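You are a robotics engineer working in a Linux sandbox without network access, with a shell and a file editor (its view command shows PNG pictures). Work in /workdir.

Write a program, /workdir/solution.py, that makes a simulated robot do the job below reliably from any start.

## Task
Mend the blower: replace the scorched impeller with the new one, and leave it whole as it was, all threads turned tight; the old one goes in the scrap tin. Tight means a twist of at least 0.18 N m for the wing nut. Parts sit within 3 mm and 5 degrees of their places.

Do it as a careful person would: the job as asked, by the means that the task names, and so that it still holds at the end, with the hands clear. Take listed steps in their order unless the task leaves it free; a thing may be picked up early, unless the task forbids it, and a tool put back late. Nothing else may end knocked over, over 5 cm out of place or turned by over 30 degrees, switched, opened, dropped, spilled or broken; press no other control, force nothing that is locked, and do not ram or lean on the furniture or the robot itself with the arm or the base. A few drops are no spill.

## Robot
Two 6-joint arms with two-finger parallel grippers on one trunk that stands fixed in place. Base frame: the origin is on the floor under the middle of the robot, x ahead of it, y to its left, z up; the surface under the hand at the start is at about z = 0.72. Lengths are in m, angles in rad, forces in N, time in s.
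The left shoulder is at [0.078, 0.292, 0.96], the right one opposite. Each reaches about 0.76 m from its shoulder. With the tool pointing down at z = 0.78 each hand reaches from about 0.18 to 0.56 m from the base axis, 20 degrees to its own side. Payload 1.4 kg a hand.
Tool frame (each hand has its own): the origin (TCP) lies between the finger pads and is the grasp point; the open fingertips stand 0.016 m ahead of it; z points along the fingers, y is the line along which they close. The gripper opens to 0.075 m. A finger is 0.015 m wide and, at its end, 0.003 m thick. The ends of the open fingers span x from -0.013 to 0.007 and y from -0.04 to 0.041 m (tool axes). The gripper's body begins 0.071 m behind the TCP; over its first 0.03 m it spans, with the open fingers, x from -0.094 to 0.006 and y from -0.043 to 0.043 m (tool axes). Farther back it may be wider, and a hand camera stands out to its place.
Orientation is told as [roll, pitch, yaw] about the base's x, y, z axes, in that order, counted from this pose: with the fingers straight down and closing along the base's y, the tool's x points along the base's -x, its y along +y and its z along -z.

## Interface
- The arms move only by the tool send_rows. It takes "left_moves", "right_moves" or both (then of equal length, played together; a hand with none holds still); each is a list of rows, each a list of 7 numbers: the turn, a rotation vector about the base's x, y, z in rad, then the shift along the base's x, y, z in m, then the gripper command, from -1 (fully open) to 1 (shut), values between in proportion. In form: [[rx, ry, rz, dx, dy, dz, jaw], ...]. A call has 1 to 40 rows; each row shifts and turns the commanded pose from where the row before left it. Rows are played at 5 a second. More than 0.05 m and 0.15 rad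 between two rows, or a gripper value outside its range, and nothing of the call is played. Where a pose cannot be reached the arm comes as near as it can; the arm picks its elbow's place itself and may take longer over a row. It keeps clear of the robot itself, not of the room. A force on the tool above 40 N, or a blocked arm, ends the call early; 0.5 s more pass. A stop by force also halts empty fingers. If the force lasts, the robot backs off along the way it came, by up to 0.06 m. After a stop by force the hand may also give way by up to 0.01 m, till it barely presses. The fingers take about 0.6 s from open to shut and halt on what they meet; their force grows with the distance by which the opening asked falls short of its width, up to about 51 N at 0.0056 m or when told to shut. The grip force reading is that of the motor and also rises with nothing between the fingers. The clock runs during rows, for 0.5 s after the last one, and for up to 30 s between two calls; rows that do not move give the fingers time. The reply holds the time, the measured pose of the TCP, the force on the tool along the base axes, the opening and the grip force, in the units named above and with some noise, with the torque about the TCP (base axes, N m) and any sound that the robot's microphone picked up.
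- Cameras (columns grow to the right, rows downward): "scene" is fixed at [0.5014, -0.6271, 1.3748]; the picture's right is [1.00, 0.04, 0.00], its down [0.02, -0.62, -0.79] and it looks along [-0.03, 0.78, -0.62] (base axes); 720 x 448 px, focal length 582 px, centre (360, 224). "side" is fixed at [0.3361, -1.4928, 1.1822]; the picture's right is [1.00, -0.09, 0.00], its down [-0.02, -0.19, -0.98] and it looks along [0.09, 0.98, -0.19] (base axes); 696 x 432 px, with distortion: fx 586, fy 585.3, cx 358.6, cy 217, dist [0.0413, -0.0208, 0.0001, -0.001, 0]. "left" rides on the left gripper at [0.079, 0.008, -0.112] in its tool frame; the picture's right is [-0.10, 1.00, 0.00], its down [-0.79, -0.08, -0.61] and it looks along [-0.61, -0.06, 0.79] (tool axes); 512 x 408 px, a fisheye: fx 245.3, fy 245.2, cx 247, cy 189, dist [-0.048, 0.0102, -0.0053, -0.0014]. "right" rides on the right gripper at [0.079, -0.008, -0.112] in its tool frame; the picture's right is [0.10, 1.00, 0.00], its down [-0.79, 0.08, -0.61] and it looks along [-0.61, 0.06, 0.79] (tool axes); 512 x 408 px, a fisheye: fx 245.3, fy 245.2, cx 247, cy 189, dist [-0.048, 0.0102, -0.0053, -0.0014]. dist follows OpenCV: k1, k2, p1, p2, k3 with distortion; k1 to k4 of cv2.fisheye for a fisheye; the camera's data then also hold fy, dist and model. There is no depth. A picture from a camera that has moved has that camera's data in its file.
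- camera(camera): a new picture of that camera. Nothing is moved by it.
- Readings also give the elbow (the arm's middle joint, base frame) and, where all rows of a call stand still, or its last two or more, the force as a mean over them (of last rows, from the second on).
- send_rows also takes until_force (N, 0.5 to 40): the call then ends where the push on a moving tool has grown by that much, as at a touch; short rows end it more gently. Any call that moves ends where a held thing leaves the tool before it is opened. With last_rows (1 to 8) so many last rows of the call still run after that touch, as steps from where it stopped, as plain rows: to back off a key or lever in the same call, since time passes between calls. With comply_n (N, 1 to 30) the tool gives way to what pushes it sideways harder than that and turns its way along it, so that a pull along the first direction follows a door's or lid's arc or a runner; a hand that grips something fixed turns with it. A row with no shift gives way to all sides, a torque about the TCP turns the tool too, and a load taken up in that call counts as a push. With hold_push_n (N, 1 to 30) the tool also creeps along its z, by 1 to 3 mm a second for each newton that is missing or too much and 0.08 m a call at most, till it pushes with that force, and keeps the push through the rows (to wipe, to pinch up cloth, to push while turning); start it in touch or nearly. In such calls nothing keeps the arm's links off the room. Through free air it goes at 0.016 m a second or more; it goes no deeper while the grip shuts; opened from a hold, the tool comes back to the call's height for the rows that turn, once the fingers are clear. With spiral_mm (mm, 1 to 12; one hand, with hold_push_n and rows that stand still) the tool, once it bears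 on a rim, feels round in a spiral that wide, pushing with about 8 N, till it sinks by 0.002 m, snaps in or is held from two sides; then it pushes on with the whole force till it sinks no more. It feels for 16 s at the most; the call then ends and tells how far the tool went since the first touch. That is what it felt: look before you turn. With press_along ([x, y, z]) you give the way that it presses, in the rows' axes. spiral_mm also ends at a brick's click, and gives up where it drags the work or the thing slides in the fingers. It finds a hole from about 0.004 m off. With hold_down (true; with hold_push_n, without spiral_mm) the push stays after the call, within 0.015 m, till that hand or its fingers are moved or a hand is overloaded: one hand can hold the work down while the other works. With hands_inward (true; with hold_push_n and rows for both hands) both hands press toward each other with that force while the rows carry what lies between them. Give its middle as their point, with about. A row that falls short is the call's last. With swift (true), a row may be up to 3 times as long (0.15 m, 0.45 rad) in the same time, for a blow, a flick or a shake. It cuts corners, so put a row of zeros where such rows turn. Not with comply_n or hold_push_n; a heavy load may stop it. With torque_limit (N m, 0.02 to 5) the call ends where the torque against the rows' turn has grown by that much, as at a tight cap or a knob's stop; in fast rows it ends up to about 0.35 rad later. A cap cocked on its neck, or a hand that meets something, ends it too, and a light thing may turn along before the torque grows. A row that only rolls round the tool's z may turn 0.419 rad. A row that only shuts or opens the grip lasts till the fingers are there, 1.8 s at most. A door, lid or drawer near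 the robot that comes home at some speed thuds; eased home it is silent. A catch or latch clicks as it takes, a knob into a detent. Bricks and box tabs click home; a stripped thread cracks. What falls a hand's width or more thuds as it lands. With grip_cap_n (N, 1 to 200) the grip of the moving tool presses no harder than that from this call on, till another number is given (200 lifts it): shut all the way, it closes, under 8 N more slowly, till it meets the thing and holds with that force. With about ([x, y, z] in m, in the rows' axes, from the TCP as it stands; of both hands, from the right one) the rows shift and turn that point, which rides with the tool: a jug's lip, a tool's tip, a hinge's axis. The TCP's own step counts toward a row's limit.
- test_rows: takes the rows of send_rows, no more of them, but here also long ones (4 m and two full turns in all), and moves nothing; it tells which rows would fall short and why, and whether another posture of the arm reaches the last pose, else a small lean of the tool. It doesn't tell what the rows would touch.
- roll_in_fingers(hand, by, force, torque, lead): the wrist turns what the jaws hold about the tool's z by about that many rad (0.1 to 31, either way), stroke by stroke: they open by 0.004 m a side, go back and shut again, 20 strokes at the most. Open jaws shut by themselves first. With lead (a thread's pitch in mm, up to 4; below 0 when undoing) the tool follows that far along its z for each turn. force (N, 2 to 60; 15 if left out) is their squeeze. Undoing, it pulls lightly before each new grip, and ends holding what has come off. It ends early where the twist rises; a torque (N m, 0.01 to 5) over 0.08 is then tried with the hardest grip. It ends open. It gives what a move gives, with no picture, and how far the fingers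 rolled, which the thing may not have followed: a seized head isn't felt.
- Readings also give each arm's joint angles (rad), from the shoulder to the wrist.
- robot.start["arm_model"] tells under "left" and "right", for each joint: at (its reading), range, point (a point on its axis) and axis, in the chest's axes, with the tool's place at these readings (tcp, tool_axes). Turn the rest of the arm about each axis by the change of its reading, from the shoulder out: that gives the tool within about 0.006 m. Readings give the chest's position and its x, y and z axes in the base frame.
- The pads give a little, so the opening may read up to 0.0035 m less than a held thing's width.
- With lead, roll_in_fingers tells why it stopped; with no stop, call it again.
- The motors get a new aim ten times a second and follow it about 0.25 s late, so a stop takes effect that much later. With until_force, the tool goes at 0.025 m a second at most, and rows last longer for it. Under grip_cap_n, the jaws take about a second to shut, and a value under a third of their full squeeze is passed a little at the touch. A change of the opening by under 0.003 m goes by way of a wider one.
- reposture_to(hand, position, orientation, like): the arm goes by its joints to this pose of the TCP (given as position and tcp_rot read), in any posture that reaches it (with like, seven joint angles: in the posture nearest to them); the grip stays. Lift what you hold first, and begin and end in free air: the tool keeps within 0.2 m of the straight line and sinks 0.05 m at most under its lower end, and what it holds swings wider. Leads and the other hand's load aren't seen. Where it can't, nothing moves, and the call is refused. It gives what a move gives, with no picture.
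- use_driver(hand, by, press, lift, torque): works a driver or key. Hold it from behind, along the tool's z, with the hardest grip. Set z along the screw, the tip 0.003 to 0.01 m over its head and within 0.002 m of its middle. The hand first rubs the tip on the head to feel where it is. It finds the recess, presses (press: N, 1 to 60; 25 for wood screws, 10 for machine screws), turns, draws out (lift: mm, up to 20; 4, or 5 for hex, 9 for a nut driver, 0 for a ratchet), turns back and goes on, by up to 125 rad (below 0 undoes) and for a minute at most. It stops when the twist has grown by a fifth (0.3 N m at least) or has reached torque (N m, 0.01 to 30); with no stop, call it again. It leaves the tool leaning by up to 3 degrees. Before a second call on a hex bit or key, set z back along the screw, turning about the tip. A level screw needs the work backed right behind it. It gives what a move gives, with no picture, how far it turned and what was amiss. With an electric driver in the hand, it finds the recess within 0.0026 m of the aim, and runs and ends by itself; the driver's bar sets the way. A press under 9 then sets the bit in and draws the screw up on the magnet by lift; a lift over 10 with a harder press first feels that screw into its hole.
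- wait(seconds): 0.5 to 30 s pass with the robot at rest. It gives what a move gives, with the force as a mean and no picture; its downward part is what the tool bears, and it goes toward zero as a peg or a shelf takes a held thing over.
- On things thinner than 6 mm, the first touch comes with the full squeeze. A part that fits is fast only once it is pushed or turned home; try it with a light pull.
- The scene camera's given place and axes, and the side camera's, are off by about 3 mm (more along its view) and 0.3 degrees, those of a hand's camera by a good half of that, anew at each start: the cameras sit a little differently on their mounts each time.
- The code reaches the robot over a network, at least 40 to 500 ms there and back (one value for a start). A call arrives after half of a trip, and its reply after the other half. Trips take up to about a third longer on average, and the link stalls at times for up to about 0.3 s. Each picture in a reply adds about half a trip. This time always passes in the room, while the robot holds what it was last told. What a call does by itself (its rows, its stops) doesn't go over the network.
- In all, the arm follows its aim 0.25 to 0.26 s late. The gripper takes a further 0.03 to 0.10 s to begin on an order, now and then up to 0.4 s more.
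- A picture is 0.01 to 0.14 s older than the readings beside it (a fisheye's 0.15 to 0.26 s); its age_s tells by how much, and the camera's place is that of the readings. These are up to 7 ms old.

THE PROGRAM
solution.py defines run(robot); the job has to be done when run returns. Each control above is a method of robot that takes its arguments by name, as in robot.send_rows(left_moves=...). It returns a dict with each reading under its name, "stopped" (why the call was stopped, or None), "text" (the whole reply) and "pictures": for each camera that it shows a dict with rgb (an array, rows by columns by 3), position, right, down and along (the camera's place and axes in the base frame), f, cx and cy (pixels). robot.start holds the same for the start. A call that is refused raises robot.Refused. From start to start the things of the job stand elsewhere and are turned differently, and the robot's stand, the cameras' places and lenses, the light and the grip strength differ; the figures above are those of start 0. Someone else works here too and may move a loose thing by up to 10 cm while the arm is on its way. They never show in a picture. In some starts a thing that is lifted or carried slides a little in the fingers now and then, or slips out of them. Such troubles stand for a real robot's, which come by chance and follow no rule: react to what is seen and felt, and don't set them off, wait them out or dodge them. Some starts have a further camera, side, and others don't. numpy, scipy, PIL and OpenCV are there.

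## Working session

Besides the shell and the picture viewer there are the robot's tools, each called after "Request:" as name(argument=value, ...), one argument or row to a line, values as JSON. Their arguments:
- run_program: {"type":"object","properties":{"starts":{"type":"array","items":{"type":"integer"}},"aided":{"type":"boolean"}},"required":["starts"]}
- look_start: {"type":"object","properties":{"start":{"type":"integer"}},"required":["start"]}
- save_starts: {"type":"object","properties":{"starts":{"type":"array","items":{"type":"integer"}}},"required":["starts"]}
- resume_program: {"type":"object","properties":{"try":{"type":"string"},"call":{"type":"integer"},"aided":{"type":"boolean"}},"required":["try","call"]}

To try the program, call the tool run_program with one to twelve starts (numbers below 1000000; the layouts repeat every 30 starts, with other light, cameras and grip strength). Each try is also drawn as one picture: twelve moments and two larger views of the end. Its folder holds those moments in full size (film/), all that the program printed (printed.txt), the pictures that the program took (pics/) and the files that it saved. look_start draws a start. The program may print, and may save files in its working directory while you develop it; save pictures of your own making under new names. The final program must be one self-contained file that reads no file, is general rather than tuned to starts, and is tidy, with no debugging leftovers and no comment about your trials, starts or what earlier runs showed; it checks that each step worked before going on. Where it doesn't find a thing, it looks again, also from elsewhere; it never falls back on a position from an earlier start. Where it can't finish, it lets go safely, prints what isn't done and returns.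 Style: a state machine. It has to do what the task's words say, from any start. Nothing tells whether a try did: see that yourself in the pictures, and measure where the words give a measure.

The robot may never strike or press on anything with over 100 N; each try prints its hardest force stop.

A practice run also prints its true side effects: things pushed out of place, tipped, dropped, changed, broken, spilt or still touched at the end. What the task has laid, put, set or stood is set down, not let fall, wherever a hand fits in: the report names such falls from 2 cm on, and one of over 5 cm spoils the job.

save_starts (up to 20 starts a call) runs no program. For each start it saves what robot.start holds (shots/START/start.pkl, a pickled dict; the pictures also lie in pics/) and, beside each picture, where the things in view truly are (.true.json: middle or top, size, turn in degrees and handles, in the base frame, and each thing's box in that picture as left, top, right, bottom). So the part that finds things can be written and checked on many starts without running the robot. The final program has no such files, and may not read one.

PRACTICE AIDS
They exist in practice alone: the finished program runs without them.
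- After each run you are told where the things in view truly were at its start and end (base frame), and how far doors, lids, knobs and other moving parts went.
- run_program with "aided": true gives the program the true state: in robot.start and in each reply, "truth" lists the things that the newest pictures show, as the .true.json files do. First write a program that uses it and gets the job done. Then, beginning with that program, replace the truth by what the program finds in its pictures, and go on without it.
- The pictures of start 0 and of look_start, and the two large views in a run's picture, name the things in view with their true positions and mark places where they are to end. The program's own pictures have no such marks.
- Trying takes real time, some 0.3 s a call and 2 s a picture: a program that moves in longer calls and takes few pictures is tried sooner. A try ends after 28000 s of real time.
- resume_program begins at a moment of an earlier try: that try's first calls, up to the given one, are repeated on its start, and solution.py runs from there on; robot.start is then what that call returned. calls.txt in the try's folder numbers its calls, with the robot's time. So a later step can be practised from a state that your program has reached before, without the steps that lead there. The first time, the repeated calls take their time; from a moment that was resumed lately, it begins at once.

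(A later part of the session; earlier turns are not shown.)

```bash
cd /workdir && cat src/g_hand.py src/h_job.py
```

```text
# ---------------------------------------------------------------- handling parts

TIP_CORNER = np.array([0.005, 0, 0.016])
PECKS = [(0, 0), (0, 0)] + [(radius * np.cos(angle), radius * np.sin(angle)) for radius in (0.0022, 0.004)
                            for angle in np.radians([0, 180, 60, 240, 120, 300])]


class Hand:
    """Picks parts up, sets them down and fits them."""

    def __init__(self, arm, eyes):
        self.arm, self.eyes = arm, eyes

    def travel(self, goal):
        """Goes as near to a goal as the arm reaches, over the things on the table and round the leaflet."""
        part, table, goal = self.eyes.held(), self.eyes.table, self.arm.nearest(goal)
        height, here = TRAVEL + (part.grip.height if part else 0), self.arm.pose()
        if table and apart(here, goal) > 0.15:
            way = here[:3, 3] + np.linspace(0.25, 0.75, 5)[:, None] * (goal - here)[:3, 3]
            room = table.headroom(way)
            if room.min() < 0.13:
                point = way[room.argmin()] - (0.15 - room.min()) * towards(heading(table.leaflet.pose) + np.pi / 2)
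                turn = self.arm.bearing(point) - self.arm.bearing(goal[:3, 3])
                via = turned(frame(goal[:3, :3], [*point[:2], height + 0.016]), point, turn)
                self.arm.travel(self.arm.nearest(via), height)
        self.arm.travel(goal, height)

    def feel_cover(self):
        """Touches the cover, which tells where the fingertips are in the camera's view."""
        arm, eyes = self.arm, self.eyes
        corners = [np.array([x, y, 0.074]) for x in (-0.055, 0.055) for y in (-0.03, 0.03)]
        corner = min(corners, key=lambda corner: norm(carry(eyes.blower.pose, corner) - arm.base))
        arm.follow([0.02])
        for height in (0.03, 0.012):
            point = carry(eyes.blower.pose, corner)
            goal = hand_at(point, arm.bearing(point), 0.3)
            self.travel(above(goal, height))
            eyes.see_blower()
        met = arm.descend(goal)
        if met is None or met > 0.008:
            raise Trouble('the cover was not felt where it was seen')
        eyes.see_blower()
        arm.calibration.feel(TIP_CORNER, 0.074)
        arm.go(above(goal, 0.03), learn=False)

    def easiest(self, poses):
        """Of several poses of the tool, the one in reach with the most room and the least roll."""
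        poses = [pose for pose in poses if self.arm.reaches(pose) and self.arm.reaches(above(pose, 0.03), 0)]
        if not poses:
            return None
        room = self.eyes.table.hand_room(np.array([carry(pose, HAND) for pose in poses]))
        return poses[np.argmax(room - 0.01 * abs(np.array([self.arm.roll(pose) for pose in poses])))]

    def grip_for(self, part, leans):
        pose = self.eyes.where(part)
        if slant(pose) < 0.09:
            pose = levelled(pose)
        for lean in leans:
            grip = hand_at(part.grip.height * UP, part.grip.turn, lean)
            goal = self.easiest([alike @ grip for alike in part.alike(pose)])
            if goal is not None:
                return goal
        raise Trouble(f'the {part.name} is out of reach')

    def approach(self, part, leans):
        """Brings the open fingers just above a part, following it if it has moved; returns the grip's pose."""
        self.arm.follow([part.grip.opening])
        height = 0.06
        for _ in range(6):
            self.travel(above(self.grip_for(part, leans), height))
            moved = self.eyes.find(part)
            goal = self.grip_for(part, leans)
            if height < 0.03 and moved < 0.005 and abs(wrap(tool_yaw(goal) - tool_yaw(self.arm.pose()))) < 0.2:
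                return goal
            height = 0.06 if moved > 0.015 else 0.021
        raise Trouble(f'the {part.name} could not be followed')

    def pick(self, part, leans=(0.2, 0.35, 0.5)):
        arm, grip = self.arm, part.grip
        goal = self.approach(part, leans)
        arm.go(above(goal, 0.014), step=0.01, learn=False)
        arm.settle(above(goal, 0.014), 0.001)
        if grip.ledge is not None:
            gap = carry(goal, TIP_CORNER)[2] - self.eyes.where(part)[2, 3] - grip.ledge
            met = arm.descend(above(goal, -gap))
            if met is None or met > 0.008:
                raise Trouble(f'the {part.name} was not felt where it was seen')
            goal = above(goal, met)
            if part.state == 'loose':
                part.pose = above(part.pose, met)
        level = self.eyes.where(part)[2, 3]
        arm.go(goal, step=0.008, learn=False)
        if norm(arm.miss()) > 0.006:
            raise Trouble(f'the fingers met something at the {part.name}')
        arm.settle(goal)
        if self.eyes.find(part) > 0.005:
            raise Trouble(f'the {part.name} has moved')
        if part.state == 'loose':
            self.eyes.set_height(part, level)
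        arm.follow([0.0], grip_cap_n=45)
        if abs(arm.read('width') - grip.width) > 0.003:
            raise Trouble(f'the grip on the {part.name} missed')
        self.take_over(part)
        self.lift(part, 0.045)

    def take_over(self, part):
        """Notes that a part now moves with the hand, midway between the fingers."""
        local = inv(self.arm.pose()) @ self.eyes.where(part)
        local[1, 3] -= carry(local, part.grip.height * UP)[1]
        part.state, part.pose, self.width = 'held', inv(self.arm.calibration.seat) @ local, self.arm.read('width')

    def holds(self):
        return abs(self.arm.read('width') - self.width) < 0.004

    def lift(self, part, height):
        self.arm.go(self.arm.nearest(above(self.arm.pose(), height)), step=0.008, learn=False)
        if not self.holds() or self.arm.miss()[2] < -0.012:
            raise Trouble(f'the {part.name} did not come along')
        self.eyes.look()

    def holding(self, part, pose):
        """The tool's pose that puts the held part in this one."""
        return pose @ inv(self.arm.calibration.seat @ part.pose)

    def putting(self, part, pose):
        """The tool's pose that puts the held part in this pose, the same way round if that is feasible."""
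        goals = [self.holding(part, alike) for alike in part.alike(pose)]
        goal = self.easiest(goals[:1] if part.period > 1 else goals)
        goal = self.easiest(goals) if goal is None else goal
        if goal is None:
            raise Trouble(f'the place for the {part.name} is out of reach')
        return goal

    def let_go(self, part, wider=0.02):
        """Eases the push on a held part that rests on something, and opens the fingers."""
        arm = self.arm
        here = arm.pose()
        arm.follow([here, here])
        part.state, part.pose = 'loose', self.eyes.where(part)
        arm.follow([min(arm.read('width') + wider, 0.075)])

    def set_down(self, part):
        arm, spot = self.arm, self.eyes.spot_for(part)
        self.travel(above(self.putting(part, spot), 0.04))
        self.eyes.look()
        met = arm.descend(self.putting(part, spot), 0.02)
        if met is None or met > 0.01 or not self.holds():
            raise Trouble(f'the {part.name} did not come to rest on the table')
        self.let_go(part)
        arm.go(above(arm.pose(), 0.06), step=0.02, learn=False)

    def over_tin(self, part):
        """The tool's pose that rests the held part in the tin, tilted as little as the arm's reach allows."""
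        middle = self.eyes.tin.pose[:3, 3]
        bearing = self.arm.bearing(middle)
        upright = self.holding(part, np.eye(4))
        sideways = flat(0, 0, 0, bearing - np.pi / 2 - tool_yaw(upright))
        for inset, tilt in product((0.012, 0.024), np.arange(0.2, 0.86, 0.05)):
            pose = frame(rot(-tilt * towards(bearing + np.pi / 2)), middle - inset * tilt / 0.7 * towards(bearing))
            pose = pose @ sideways
            goal = self.holding(part, above(pose, TABLE + 0.004 - carry(pose, part.corners)[:, 2].min()))
            if self.arm.reaches(goal, 0.012) and self.arm.reaches(above(goal, 0.05)):
                return goal
        raise Trouble('the scrap tin is out of reach')

    def scrap(self, part):
        arm = self.arm
        for _ in range(3):
            self.travel(above(self.over_tin(part), 0.05))
            if self.eyes.find(self.eyes.tin) < 0.015:
                break
        goal = self.over_tin(part)
        arm.go(above(goal, 0.04), step=0.015, learn=False)
        met = arm.descend(goal, 0.03)
        if met is None or met > 0.018 or not self.holds():
            raise Trouble(f'the {part.name} did not come to rest in the tin')
        self.let_go(part, 0.016)
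        part.pose = flat(*part.pose[:2, 3], TABLE + 0.004, 0)
        arm.go(shift(*-0.04 * arm.pose()[:3, 2] + 0.02 * UP) @ arm.pose(), step=0.015, learn=False)

    def fit(self, part):
        """Lowers a held part into its place on the blower, trying beside it where it does not go in."""
        arm, eyes = self.arm, self.eyes
        clear = 0.03 if part is eyes.new else 0.019
        self.travel(above(self.putting(part, eyes.blower.pose @ part.home), clear + 0.025))
        if not eyes.see_blower():
            raise Trouble('the blower is not where it was')
        for x, y in PECKS:
            for step in (0.012, 0.004):
                goal = self.putting(part, eyes.blower.pose @ shift(y, x, 0) @ part.home)
                arm.go(above(goal, clear), step=step, learn=False)
                if step > 0.01:
                    eyes.see_blower()
            arm.settle(above(goal, clear))
            arm.link.heard = ''
            met = arm.descend(goal)
            if part is eyes.new and met is not None and met < 0.008:
                arm.go(above(goal, met - 0.016), step=0.004, learn=False)
                met = arm.pose()[2, 3] - goal[2, 3] if 'snap' in arm.link.heard else None
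            elif part is eyes.new and met is not None and met < 0.022:
                eyes.set_height(part, eyes.blower.pose[2, 3] + SHAFT_TOP)
            if not self.holds():
                raise Trouble(f'the {part.name} slipped')
            if met is not None and met < 0.0045:
                self.let_go(part)
                arm.go(arm.nearest(above(arm.pose(), 0.05)), step=0.015, learn=False)
                return
            arm.go(above(arm.pose(), 0.015), step=0.008, learn=False)
        raise Trouble(f'the {part.name} does not go into its place')


# ---------------------------------------------------------------- turning wing nuts

class Spanner:
    """Turns wing nuts stroke by stroke; a nut's pose keeps count of its height and of its wings' way."""

    OPEN, TIGHT = 0.046, 0.4

    def __init__(self, arm, eyes, hand):
        self.arm, self.eyes, self.hand = arm, eyes, hand
        self.trim = 0.0

    def stroke_for(self, nut):
        """The longest stroke, and the hand's lean for it, that the arm reaches at a nut's stud."""
        foot = (self.eyes.blower.pose @ nut.home)[:3, 3]
        for span, lean in ((np.pi, 0.3), (np.pi / 2, 0.3), (np.pi / 2, 0.4), (np.pi / 2, 0.5)):
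            if all(self.arm.reaches(hand_at(foot + z * UP, self.arm.bearing(foot) + side * (span / 2 + 0.06), lean), 0.008)
                   for side in (-1, 1) for z in (0, 0.02)):
                return span, lean
        raise Trouble('a wing nut is out of reach')

    def swing(self, nut, angle, rise, step, **options):
        """Turns the hand about a nut's stud; returns whether a torque limit stopped it."""
        stud, start = (self.eyes.blower.pose @ nut.home)[:3, 3], self.arm.goal
        poses = [above(turned(start, stud, angle * s), rise * s) for s in easing(abs(angle) / step)]
        return self.arm.follow(poses, swift=step > 0.15, **options)

    def grip_pose(self, nut, way):
        span, lean = self.stroke_for(nut)
        pose = self.eyes.where(nut)
        first = self.arm.bearing(pose[:3, 3]) - way * (span / 2 + 0.06)
        tips = max(nut.home[2, 3] + nut.grip.height, nut.pose[2, 3] + 0.0014) + self.trim
        return hand_at(carry(self.eyes.blower.pose, [*nut.home[:2, 3], tips]),
                       first + way * (way * (heading(pose) - first) % span), lean)

    def grip(self, nut, way):
        """Takes hold of a nut on its stud, by its boss or by its wing tips, for a stroke that way."""
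        arm = self.arm
        for _ in range(6):
            goal, here = self.grip_pose(nut, way), arm.pose()
            arm.follow([here, self.OPEN])
            if apart(goal, here) > 0.015:
                for height in (0.05, 0.022):
                    self.hand.travel(above(self.grip_pose(nut, way), height))
                    if not self.eyes.see_blower() and height > 0.03:
                        raise Trouble('the blower is not where it was')
                arm.go(above(self.grip_pose(nut, way), 0.004), step=0.008, learn=False)
            else:
                arm.follow([above(here, 0.002), above(here, 0.004)])
                self.swing(nut, arm.roll(goal) - arm.roll(here), goal[2, 3] - here[2, 3], 0.3)
            self.eyes.see_blower()
            goal = self.grip_pose(nut, way)
            arm.go(goal, step=0.004, learn=False)
            arm.settle(goal)
            arm.follow([0.0], grip_cap_n=45)
            width = arm.read('width')
            if abs(width - nut.grip.width) < 0.003 or abs(width - 0.033) < 0.004:
                wings = tool_yaw(arm.pose()) + (np.pi / 2 if width > 0.02 else 0)
                nut.pose = flat(*nut.pose[:3, 3], wings - heading(self.eyes.blower.pose))
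                return
            self.trim = np.clip(self.trim + (0.0008 if width > nut.grip.width else -0.0008), -0.0025, 0.0025)
        raise Trouble('the fingers find no hold on a wing nut')

    def turn(self, nut, angle, step=0.13, **options):
        """Turns a gripped nut; returns whether a torque limit stopped it."""
        before = self.arm.roll(self.arm.pose())
        stopped = self.swing(nut, angle, angle / (2 * np.pi) * PITCH, step, **options)
        if nut.state == 'fitted':
            angle = self.arm.roll(self.arm.pose()) - before
            nut.pose = nut.pose @ flat(0, 0, angle / (2 * np.pi) * PITCH, angle)
            nut.pose[2, 3] = np.clip(nut.pose[2, 3], nut.home[2, 3], FREE_NUT)
        return stopped

    def room(self, nut, way):
        """How far the hand can still turn that way."""
        return self.stroke_for(nut)[0] / 2 - way * self.arm.roll(self.arm.goal)

    def comes_free(self):
        """Tries a gripped nut with a light pull."""
        here = self.arm.pose()
        self.arm.go(above(here, 0.01), step=0.005, learn=False)
        if self.arm.pose()[2, 3] - here[2, 3] > 0.005:
            return True
        self.arm.follow([here, here])
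        return False

    def undo(self, nut):
        """Unscrews a nut and lifts it off."""
        for _ in range(int(9 * 2 * np.pi / self.stroke_for(nut)[0])):
            self.grip(nut, 1)
            self.turn(nut, self.room(nut, 1), 0.13 if nut.pose[2, 3] < nut.home[2, 3] + 0.0003 else 0.3)
            if nut.pose[2, 3] > FREE_NUT - 0.0007:
                on_stud = nut.pose
                self.hand.take_over(nut)
                if self.comes_free():
                    self.hand.lift(nut, 0.02)
                    return
                nut.state, nut.pose = 'fitted', on_stud
        raise Trouble('a wing nut does not come off')

    def start(self, nut):
        """Sets a held nut on its stud and turns it till the thread takes."""
        arm, eyes, span = self.arm, self.eyes, self.stroke_for(nut)[0]

        def on_stud(x=0.0, y=0.0):
            stud = carry(eyes.blower.pose, [*nut.home[:2, 3], FREE_NUT])
            yaw = arm.bearing(stud) + span / 2
            upright = self.hand.holding(nut, np.eye(4))
            return flat(*stud, yaw) @ flat(x, y, 0, -tool_yaw(upright)) @ upright

        self.hand.travel(above(on_stud(), 0.035))
        if not eyes.see_blower():
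            raise Trouble('the blower is not where it was')
        for x, y in PECKS:
            arm.go(above(on_stud(x, y), 0.011), step=0.01, learn=False)
            eyes.see_blower()
            goal = on_stud(x, y)
            arm.go(above(goal, 0.006), step=0.004, learn=False)
            arm.settle(above(goal, 0.006))
            met = arm.descend(goal, 0.009)
            if met is not None and -0.003 < met < 0.004:
                arm.follow([above(goal, min(met, 0.001) - 0.004)] * 2)
                self.turn(nut, -span)
                if not self.comes_free():
                    wings = heading(eyes.where(nut)) - heading(eyes.blower.pose)
                    nut.state, nut.pose = 'fitted', flat(*nut.home[:2, 3], FREE_NUT - span / (2 * np.pi) * PITCH, wings)
                    return
                self.swing(nut, span, 0.002, 0.3)
            else:
                arm.go(above(arm.pose(), 0.012), step=0.006, learn=False)
            if not self.hand.holds():
                raise Trouble('a wing nut slipped')
        raise Trouble('a wing nut does not take its thread')

    def draws_tight(self, nut):
        """Turns a gripped nut on in short steps; returns whether two twists running show that it is tight."""
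        twists = []
        while self.room(nut, -1) > 0 and (len(twists) < 2 or max(twists[-2:]) > 0.2):
            self.turn(nut, -0.12)
            twists.append(abs(self.arm.read('moment')[2]))
            if len(twists) > 1 and min(twists[-2:]) >= self.TIGHT:
                return True
        return False

    def tighten(self, nut):
        """Screws a nut down till the twist shows that it is tight."""
        arm = self.arm
        for _ in range(int(9 * 2 * np.pi / self.stroke_for(nut)[0])):
            self.grip(nut, -1)
            while self.room(nut, -1) > 0.1 and self.turn(nut, -self.room(nut, -1), torque_limit=0.2):
                if self.draws_tight(nut):
                    here = arm.pose()
                    arm.follow([here, here, self.OPEN])
                    arm.go(arm.nearest(above(here, 0.04)), step=0.015, learn=False)
                    return
        raise Trouble('a wing nut does not get tight')


# ---------------------------------------------------------------- the job

class Job:
    """The state machine; each state is a method that returns the next one, and trouble leads to `recover`."""

    TRIES = 5

    def __init__(self, robot):
        self.link = Link(robot)
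        self.arm = Arm(self.link, 'left')
        self.eyes = eyes = Eyes(self.arm)
        self.hand = Hand(self.arm, eyes)
        self.spanner = Spanner(self.arm, eyes, self.hand)
        stack = [eyes.cover, eyes.guard, *eyes.nuts]
        self.steps = ([(part, 'on the table') for part in stack[::-1]] + [(eyes.old, 'in the tin')]
                      + [(part, 'on the blower') for part in [eyes.new] + stack])
        self.state, self.failures = self.make_room, 0

    def run(self):
        while self.state:
            self.advance()

    def advance(self):
        try:
            self.state = self.state()
        except Trouble as trouble:
            print(f'Trouble: {trouble}.')
            self.failures += 1
            self.state = self.recover if self.failures < self.TRIES else self.give_up

    def make_room(self):
        idle = Arm(self.link, 'right')
        idle.go(hand_at(idle.base + [0.16, 0, TABLE + 0.245], 0, 0))
        return self.calibrate

    def calibrate(self):
        self.eyes.find_blower()
        if self.eyes.guard.state == 'fitted':
            self.hand.feel_cover()
        return self.survey

    def survey(self):
        self.eyes.survey()
        return self.take

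    def take(self):
        part, place = self.steps[0]
        if part not in self.eyes.nuts:
            self.hand.pick(part)
        elif part.state == 'loose':
            self.hand.pick(part, [self.spanner.stroke_for(part)[1]])
        elif place == 'on the table':
            self.spanner.undo(part)
        return self.deliver

    def deliver(self):
        part, place = self.steps[0]
        if place == 'on the table':
            self.hand.set_down(part)
        elif place == 'in the tin':
            self.hand.scrap(part)
        elif part in self.eyes.nuts:
            if part.state == 'held':
                self.spanner.start(part)
            self.spanner.tighten(part)
        else:
            self.hand.fit(part)
        return self.check

    def check(self):
        (part, place), eyes = self.steps[0], self.eyes
        if place == 'on the table':
            eyes.find(part)
        elif place == 'in the tin':
            eyes.find(part)
            if eyes.tin.distance(eyes.tin.pose, part.pose[:3, 3]) > 0:
                raise Trouble(f'the {part.name} lies beside the tin')
            part.state = 'scrapped'
        elif part not in eyes.nuts:
            eyes.find(part)
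            print('CHECK', mm(log6(inv(eyes.blower.pose @ part.home) @ part.pose)))
            part.state, part.pose = 'fitted', part.home
        self.steps, self.failures = self.steps[1:], 0
        return self.take if self.steps else self.finish

    def recover(self):
        arm, eyes, part = self.arm, self.eyes, self.steps[0][0]
        if part.state == 'held' and self.hand.holds():
            arm.go(arm.nearest(above(arm.pose(), 0.03)), step=0.01, learn=False)
            self.hand.set_down(part)
            return self.take
        here = arm.pose()
        arm.follow([here, min(arm.read('width') + 0.03, 0.075)])
        arm.go(arm.nearest(above(here, max(0.02, TRAVEL - here[2, 3]))), step=0.015, learn=False)
        if eyes.table is None:
            return self.calibrate if eyes.blower.pose is None else self.survey
        if part.state == 'held':
            part.state, part.pose = 'loose', flat(*eyes.where(part)[:2, 3], TABLE, heading(eyes.where(part)))
        for roll in (0, -1, 1):
            self.hand.travel(eyes.hover(here[:3, 3], 0.14, roll))
            eyes.see_blower()
        return self.take

    def finish(self):
        here = self.arm.pose()
        self.arm.travel(hand_at(self.arm.base + [0.22, 0, TABLE + 0.27], 0, 0), TRAVEL + 0.03)

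    def give_up(self):
        for part, place in self.steps:
            print(f'Not done: the {part.name} is not {place}.')


def run(robot):
    Job(robot).run()
```

```bash
cd /workdir && cat src/b_vision.py
```

```text
# ---------------------------------------------------------------- pictures

WOOD = np.array([190, 152, 105], np.float32)
FINGER = np.array([[6, 0, 17], [6, 3, 17], [-3, 0, 17], [-14, 0, 2], [6, 7, -8],
                   [6, 27, -55], [6, 28, -72], [-53, 0, -50], [6, 0, -72]]) / 1000


def disc(radius):
    return cv2.getStructuringElement(cv2.MORPH_ELLIPSE, (2 * radius + 1,) * 2)


def sample(image, pixels):
    """Image values at pixels (any shape, last axis column and row); zero outside."""
    at = np.asarray(pixels, np.float32)
    grid = at.reshape(len(at), -1, 2)
    values = cv2.remap(image, grid[..., 0], grid[..., 1], cv2.INTER_LINEAR)
    return values.reshape(at.shape[:-1] + image.shape[2:])


def ramp(values, low, high):
    return np.clip((values - low) / (high - low), 0, 1)


def hues(rgb):
    """Red over green and green over blue, as logarithms; shade leaves them much the same."""
    logs = np.log(rgb + 2)
    return logs[..., 0] - logs[..., 1], logs[..., 1] - logs[..., 2]


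def colour_gains(rgb):
    """Gains that give the table top, the commonest warm colour, its usual look."""
    red, yellow = hues(cv2.blur(rgb, (5, 5)))
    lit = rgb[..., 0] > 60
    wood = lit & (red + yellow > 0.35) & (red + yellow < 1.1) & (yellow > 0.22) & (red < 0.55)
    if wood.mean() < 0.03:
        return np.ones(3, np.float32)
    for _ in range(4):
        wood = lit & (np.hypot(red - np.median(red[wood]), yellow - np.median(yellow[wood])) < 0.09)
    return WOOD / np.median(rgb[wood], 0)


def share(rgb, colour):
    """How much each pixel has of a named colour, from 0 to 1."""
    (red, yellow), light = hues(rgb), rgb.mean(-1)
    warmth = red + yellow
    return {
        'wood': lambda: ramp(warmth, 0.36, 0.46) * ramp(red, 0.42, 0.34) * ramp(light, 40, 60),
        'grey': lambda: ramp(warmth, 0.54, 0.26) * ramp(warmth, -0.15, 0),
        'blue': lambda: ramp(warmth, -0.02, -0.2),
        'blue or black': lambda: ramp(warmth, 0.4, 0.25) * np.maximum(ramp(warmth, 0, -0.15), ramp(light, 100, 75)),
        'orange': lambda: ramp(red, 0.35, 0.5) * ramp(yellow - 0.6 * red, 0, 0.1) * ramp(rgb[..., 0], 55, 80),
        'red': lambda: ramp(red, 0.6, 0.8) * ramp(yellow - 0.6 * red, 0, -0.1),
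        'brown': lambda: ramp(warmth, 0.2, 0.35) * ramp(red, 0.85, 0.7) * ramp(rgb[..., 0], 115, 85),
    }[colour]()


def contrast(rgb, colour):
    """An image that rises outward across the outline of a thing of that colour."""
    red, green, blue, light = rgb[..., 0], rgb[..., 1], rgb[..., 2], rgb.mean(2)
    return {
        'dark': lambda: light,
        'light': lambda: -light,
        'blue': lambda: red - blue,
        'grey': lambda: abs(red - blue - 0.12 * light),
        'orange': lambda: 1.5 * green - red,
        'any': lambda: rgb,
    }[colour]()


class Picture:
    """A picture of a hand's fisheye camera; `mask` marks the pixels that show the room."""

    def __init__(self, data, gains=1):
        axes = np.array([data['right'], data['down'], data['along']], float).T
        self.pose = frame(orthonormal(axes), data['position'])
        self.focal = np.array([data['f'], data.get('fy', data['f'])])
        self.centre = np.array([data['cx'], data['cy']]) - 0.5
        self.k = np.array(data['dist'], float)
        self.rgb = np.asarray(data['rgb'], np.float32)[..., :3] * gains
        v, u = np.indices(self.rgb.shape[:2])
        self.mask = np.float32(np.hypot(u - self.centre[0], v - self.centre[1]) < 245)
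        self.mask[:3] = self.mask[-3:] = self.mask[:, :3] = self.mask[:, -3:] = 0

    def pixels(self, points):
        """Where points, given in the camera's axes, show."""
        r = np.hypot(points[..., 0], points[..., 1]) + 1e-12
        t = np.minimum(np.arctan2(r, points[..., 2]), 1.4)
        k, s = self.k, t * t
        scale = t * (1 + s * (k[0] + s * (k[1] + s * (k[2] + s * k[3])))) / r
        return points[..., :2] * scale[..., None] * self.focal + self.centre

    def from_above(self, grid):
        """The colours at a grid of points in the base frame, and which of them are in view."""
        at = self.pixels(carry(inv(self.pose), grid))
        return sample(self.rgb, at), sample(self.mask, at) > 0.99

    def hide(self, corners):
        """Masks a convex body, given by points in the camera's axes."""
        corners = corners[::max(1, len(corners) // 16)]
        between = np.vstack([(s * corners[:, None] + (1 - s) * corners).reshape(-1, 3) for s in (0.25, 0.5)])
        outline = cv2.convexHull(np.round(self.pixels(between)).astype(np.int32))
        cv2.fillConvexPoly(self.mask, outline, 0)
        cv2.polylines(self.mask, [outline], True, 0, 5)

    def hide_gripper(self, mount, width):
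        for side in (-1, 1):
            finger = carry(inv(mount), FINGER * [1, side, 1] + [0, side * width / 2, 0])
            self.hide(finger[:5])
            self.hide(finger[3:])
        rail = self.pixels(carry(inv(mount), [[0.006, y, -0.061] for y in np.linspace(-0.08, 0.08, 17)]))
        body = np.vstack([rail, [[rail[-1, 0], 999], [rail[0, 0], 999]]])
        cv2.fillPoly(self.mask, [np.round(body).astype(np.int32)], 0)


# ---------------------------------------------------------------- shapes

class Box:
    """An upright box about the z axis; a shape without a colour only hides others."""

    solid = True

    def __init__(self, low, high, half_x, half_y, colour=None):
        self.middle, self.half = UP * (low + high) / 2, np.array([half_x, half_y, (high - low) / 2])
        self.colour = colour
        self.corners = self.middle + np.array(list(product((-1, 1), repeat=3))) * self.half

    def outline(self, eye):
        """Points on the silhouette, with its direction there and the way out of the shape."""
        eye, axes, pieces = eye - self.middle, np.eye(3), [np.zeros((3, 0, 3))]
        for a, b, c in ((0, 1, 2), (1, 2, 0), (2, 0, 1)):
            count = int(round(self.half[a] / 0.0015))
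            along = ((np.arange(count) + 0.5) / max(count, 1) * 2 - 1)[:, None] * self.half[a] * axes[a]
            for sb, sc in product((-1, 1), repeat=2):
                if count > 2 and (sb * eye[b] > self.half[b]) != (sc * eye[c] > self.half[c]):
                    out = sb * axes[b] + sc * axes[c]
                    pieces.append(np.broadcast_arrays(self.middle + out * self.half + along, axes[a], out))
        return [np.vstack(part) for part in zip(*pieces)]

    def hides(self, eye, points, grow):
        ray, eye = np.where(abs(points - eye) < 1e-9, 1e-9, points - eye), eye - self.middle
        a, b = (-self.half - grow - eye) / ray, (self.half + grow - eye) / ray
        enter, leave = np.minimum(a, b).max(1), np.maximum(a, b).min(1)
        return (enter < leave) & (enter < 1) & (leave > 0)


def circle(radius, spacing=0.003):
    angles = np.linspace(0, 2 * np.pi, max(16, int(2 * np.pi * radius / spacing)), endpoint=False)
    return np.c_[np.cos(angles), np.sin(angles), 0 * angles]


class Drum:
    """An upright cylinder, used like Box."""

    solid = True

    def __init__(self, low, high, radius, colour=None):
        self.low, self.high, self.radius, self.colour = low, high, radius, colour
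        self.corners = np.vstack([circle(0) * radius + z * UP for z in (low, high)])

    def outline(self, eye):
        out = circle(self.radius)
        near = (out @ eye > self.radius)[:, None]
        pieces = [[out * self.radius + np.where(near, self.low, self.high) * UP,
                   cross(UP, out), out + np.where(near, -1, 1) * UP]]
        distance = norm(eye[:2])
        heights = np.arange(self.low + 0.0015, self.high, 0.003)[:, None]
        for side in (-1, 1) if distance > self.radius else ():
            out = towards(np.arctan2(eye[1], eye[0]) + side * np.arccos(self.radius / distance))
            pieces.append(np.broadcast_arrays(out * self.radius + heights * UP, UP, out))
        return [np.vstack(part) for part in zip(*pieces)]

    def hides(self, eye, points, grow):
        ray = points - eye
        a = (ray[:, :2] ** 2).sum(1) + 1e-12
        b = ray[:, :2] @ eye[:2]
        square = b * b - a * (eye[:2] @ eye[:2] - (self.radius + grow) ** 2)
        root = np.sqrt(np.maximum(square, 0))
        rise = np.where(abs(ray[:, 2]) < 1e-9, 1e-9, ray[:, 2])
        low, high = (self.low - eye[2]) / rise, (self.high + grow - eye[2]) / rise
        enter = np.maximum((-b - root) / a, np.minimum(low, high))
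        leave = np.minimum((-b + root) / a, np.maximum(low, high))
        return (square > 0) & (enter < leave) & (enter < 1) & (leave > 0)


class Rim:
    """A level circle that bounds a top face; a negative radius makes it the edge of a hole."""

    solid = False

    def __init__(self, z, radius, colour):
        self.z, self.radius, self.colour = z, radius, colour
        self.corners = circle(0) * radius + z * UP

    def outline(self, eye):
        out = circle(abs(self.radius))
        return out * self.radius + self.z * UP, cross(UP, out), out

    def hides(self, eye, points, grow):
        return np.zeros(len(points), bool)


class Placed:
    """A shape moved to a pose; a mute one only hides others."""

    def __init__(self, pose, shape, mute=False):
        self.pose, self.back, self.shape, self.solid = pose, inv(pose), shape, shape.solid
        self.colour, self.corners = None if mute else shape.colour, carry(pose, shape.corners)

    def outline(self, eye):
        points, along, out = self.shape.outline(carry(self.back, eye))
        return carry(self.pose, points), along @ self.back[:3, :3], out @ self.back[:3, :3]

    def hides(self, eye, points, grow):
        return self.shape.hides(carry(self.back, eye), carry(self.back, points), grow)


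def around(count, radius, *shapes):
    """Copies of the shapes at even angles about the z axis, the first on the x axis."""
    return [Placed(flat(0, 0, 0, 2 * np.pi * k / count) @ shift(radius, 0, 0), shape)
            for k in range(count) for shape in shapes]


# ---------------------------------------------------------------- finding shapes in pictures

def level_grid(middle, reach, cell):
    """A square of points about a middle; rows run along x and columns along y."""
    steps = np.arange(-round(reach / cell), round(reach / cell) + 1) * cell
    return np.asarray(middle) + np.stack(np.broadcast_arrays(steps[:, None], steps, 0.0), -1)


def shadow(bodies, ray, cell, size):
    """The bodies' shadow, cast along a ray on the plane z = 0, in a square of cells about the origin."""
    image = np.zeros((4 * size, 4 * size), np.uint8)
    for corners in bodies:
        cast = (corners - corners[:, 2:] * ray / ray[2])[:, 1::-1]
        cv2.fillConvexPoly(image, cv2.convexHull(np.round(4 * cast / cell + 2 * size - 0.5).astype(np.int32)), 255)
    return cv2.resize(image, (size, size), interpolation=cv2.INTER_AREA).astype(np.float32) / 255


def matches(picture, bodies, colour, middle, reach, cell, poses):
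    """Places within reach of a middle where the bodies' outline holds the colour and its border does not.

    The bodies are tried in each of the poses, which count from the middle.
    Returns (score, pose) pairs, the best first; a perfect match scores 1.
    """
    ray = middle - picture.pose[:3, 3]
    posed = [[carry(pose, corners) for corners in bodies] for pose in poses]
    every = np.vstack(posed[0])
    extent = (np.linalg.norm(every[:, :2], axis=1) + abs(every[:, 2] * norm(ray[:2]) / ray[2])).max()
    border = max(2, int(0.2 * extent / cell))
    half = int(extent / cell) + border + 2
    grid = level_grid(middle, reach + half * cell, cell)
    rgb, seen = picture.from_above(grid)
    shares, seen = np.float32(share(rgb, colour) * seen), np.float32(seen)
    scores = []
    for shapes in posed:
        inside = shadow(shapes, ray, cell, 2 * half + 1)
        outside = cv2.dilate(inside, disc(border + 1)) - cv2.dilate(inside, disc(1))
        means = [cv2.matchTemplate(shares, kernel, cv2.TM_CCORR)
                 / np.maximum(cv2.matchTemplate(seen, kernel, cv2.TM_CCORR), least * kernel.sum())
                 for kernel, least in ((inside, 0.75), (outside, 0.3))]
        scores.append(means[0] - means[1])
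    best, which, found = np.max(scores, 0), np.argmax(scores, 0), []
    for _ in range(3):
        row, column = np.unravel_index(best.argmax(), best.shape)
        found.append((float(best[row, column]), shift(*grid[row + half, column + half]) @ poses[which[row, column]]))
        cv2.circle(best, (int(column), int(row)), max(3, half // 2), -1, -1)
    return found


class EdgeFit:
    """Fits the pose of a set of shapes, in the camera's axes, to their outlines in a picture."""

    def __init__(self, picture, shapes):
        self.picture, self.shapes = picture, shapes
        self.images = {colour: contrast(picture.rgb, colour) for colour in {s.colour for s in shapes} if colour}

    def edges(self, T):
        """Points on the outlines, with their pixels, outward normals and colours."""
        eye = inv(T)[:3, 3]
        pieces = [(*s.outline(eye), s) for s in self.shapes if s.colour]
        owners = np.array([p[3] for p in pieces for _ in p[0]])
        colours, solid = np.array([s.colour for s in owners]), np.array([s.solid for s in owners])
        points, along, out = (np.vstack([p[i] for p in pieces]) for i in range(3))
        free = np.ones(len(points), bool)
        for shape in self.shapes:
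            alike = solid & (colours == shape.colour)
            ends = points + (points - eye) * np.where(alike, 2, -0.02)[:, None]
            free &= (owners == shape) | ~shape.hides(eye, ends, 0.0015)
        at, ahead, beside = [self.picture.pixels(carry(T, points + d * 1e-4)) for d in (0, along, out)]
        normal = (ahead - at)[:, ::-1] * [1, -1]
        normal /= np.linalg.norm(normal, axis=1, keepdims=True) + 1e-12
        normal *= np.sign((normal * (beside - at)).sum(1, keepdims=True))
        return points[free], at[free], normal[free], colours[free]

    def slopes(self, T, points):
        at = self.picture.pixels(carry(T, points))
        moved = [self.picture.pixels(carry(T @ exp6(d), points)) for d in np.eye(6) * 1e-5]
        return at, (np.stack(moved, -1) - at[..., None]) / 1e-5

    def search(self, image, at, normal, reach):
        """Offset and strength of the steepest rise along each normal."""
        steps = np.arange(-reach - 1.5, reach + 1.51, 0.5)
        line = at[:, None] + steps[None, :, None] * normal[:, None]
        side = (normal[:, ::-1] * [-1, 1])[:, None]
        values = sum(sample(image, line + k * side) for k in (-1, 0, 1)) / 3
        rise = values[:, 4:] - values[:, :-4]
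        if rise.ndim == 3:
            rise = np.linalg.norm(rise, axis=2)
        best, rows = np.clip(rise.argmax(1), 1, rise.shape[1] - 2), np.arange(len(at))
        a, b, c = rise[rows, best - 1], rise[rows, best], rise[rows, best + 1]
        offset = steps[best + 2] + 0.25 * np.clip((a - c) / np.minimum(a - 2 * b + c, -1e-6), -2, 2)
        free = sample(self.picture.mask, at + offset[:, None] * normal) > 0.99
        return offset, b * (free & (b >= a) & (b >= c))

    def refine(self, T, expected, weight, reaches=(5, 3, 2, 2)):
        """Returns the pose, its information matrix, and how many edge points fit of those in view."""
        for reach in reaches:
            points, at, normal, colours = self.edges(T)
            seen = sample(self.picture.mask, at) > 0.99 if len(at) else np.zeros(0, bool)
            if seen.sum() < 5:
                return Fit(T, np.zeros((6, 6)), 0, 1)
            points, at, normal, colours = points[seen], at[seen], normal[seen], colours[seen]
            offset, strength = np.zeros((2, len(at)))
            for colour in set(colours):
                own = colours == colour
                offset[own], strength[own] = self.search(self.images[colour], at[own], normal[own], reach)
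            found, trust = at + offset[:, None] * normal, ramp(strength, 6, 26)
            for cut in (1.5 * reach, reach, 0.6 * reach):
                at, slope = self.slopes(T, points)
                miss, A = ((found - at) * normal).sum(1), np.einsum('ni,nij->nj', normal, slope)
                w = trust * np.clip(1 - (miss / cut) ** 2, 0, 1) ** 2
                information = A.T @ (A * w[:, None])
                pull = A.T @ (w * miss) - weight @ log6(inv(expected) @ T)
                T = T @ exp6(np.linalg.solve(information + weight, pull))
        return Fit(T, information, (trust * (abs(miss) < 0.8)).sum(), len(at))

    def guesses(self, T, weight, reach, turn):
        """Rough poses, from sliding, turning and zooming the outline over the picture."""
        points, at, normal, colours = self.edges(T)
        rows, columns = self.picture.mask.shape
        inside = np.flatnonzero((abs(at - [columns / 2, rows / 2]) < [columns / 2, rows / 2]).all(1))
        if len(inside) < 6:
            return []
        some = inside[::max(1, len(inside) // 100)]
        points, at, normal, colours = points[some], at[some], normal[some].astype(np.float32), colours[some]
        fields, pad = {}, reach + 100
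        for colour in set(colours):
            image = cv2.GaussianBlur(np.atleast_3d(self.images[colour]).mean(2), (0, 0), 1.5)
            slope = np.dstack([cv2.Sobel(image, -1, 1, 0), cv2.Sobel(image, -1, 0, 1)]) / 8
            slope *= self.picture.mask[..., None] / (np.linalg.norm(slope, axis=2, keepdims=True) + 4)
            fields[colour] = np.pad(slope, ((pad, pad), (pad, pad), (0, 0)))
        middle, found = at.mean(0), []
        for angle, zoom in product(np.arange(-turn, turn + 0.01, 0.025), np.linspace(0.94, 1.06, 5)):
            moved = (at - middle) @ (zoom * rot(UP * angle)[:2, :2]).T + middle
            votes = 0
            for (u, v), n, colour in zip(np.round(moved).astype(int) + pad, normal, colours):
                rise = fields[colour][v - reach:v + reach + 1:2, u - reach:u + reach + 1:2] @ n
                votes = votes + (abs(rise) if colour == 'any' else np.maximum(rise, 0)) ** 3
            row, column = np.unravel_index(votes.argmax(), votes.shape)
            found.append((votes.max(), moved + [2 * column - reach, 2 * row - reach]))
        poses = []
        for _, moved in sorted(found, key=lambda f: -f[0])[:3]:
            X = T
            for _ in range(4):
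                at, slope = self.slopes(X, points)
                A = slope.reshape(-1, 6)
                pull = A.T @ (moved - at).ravel() / len(at) - weight @ log6(inv(T) @ X)
                X = X @ exp6(np.linalg.solve(A.T @ A / len(at) + weight, pull))
            poses.append(X)
        return poses

    def fit(self, expected, spread, reach=30, turn=0.075):
        """The best fit about an expected pose whose covariance is `spread`."""
        weight = np.linalg.inv(spread)
        best = self.refine(expected, expected, weight)
        if reach and best.good < 0.75 * best.seen:
            tries = [self.refine(T, expected, weight) for T in self.guesses(expected, weight, reach, turn)]
            best = max([best] + tries, key=lambda fit: fit.good)
        return best


Fit = namedtuple('Fit', 'pose information good seen')
```

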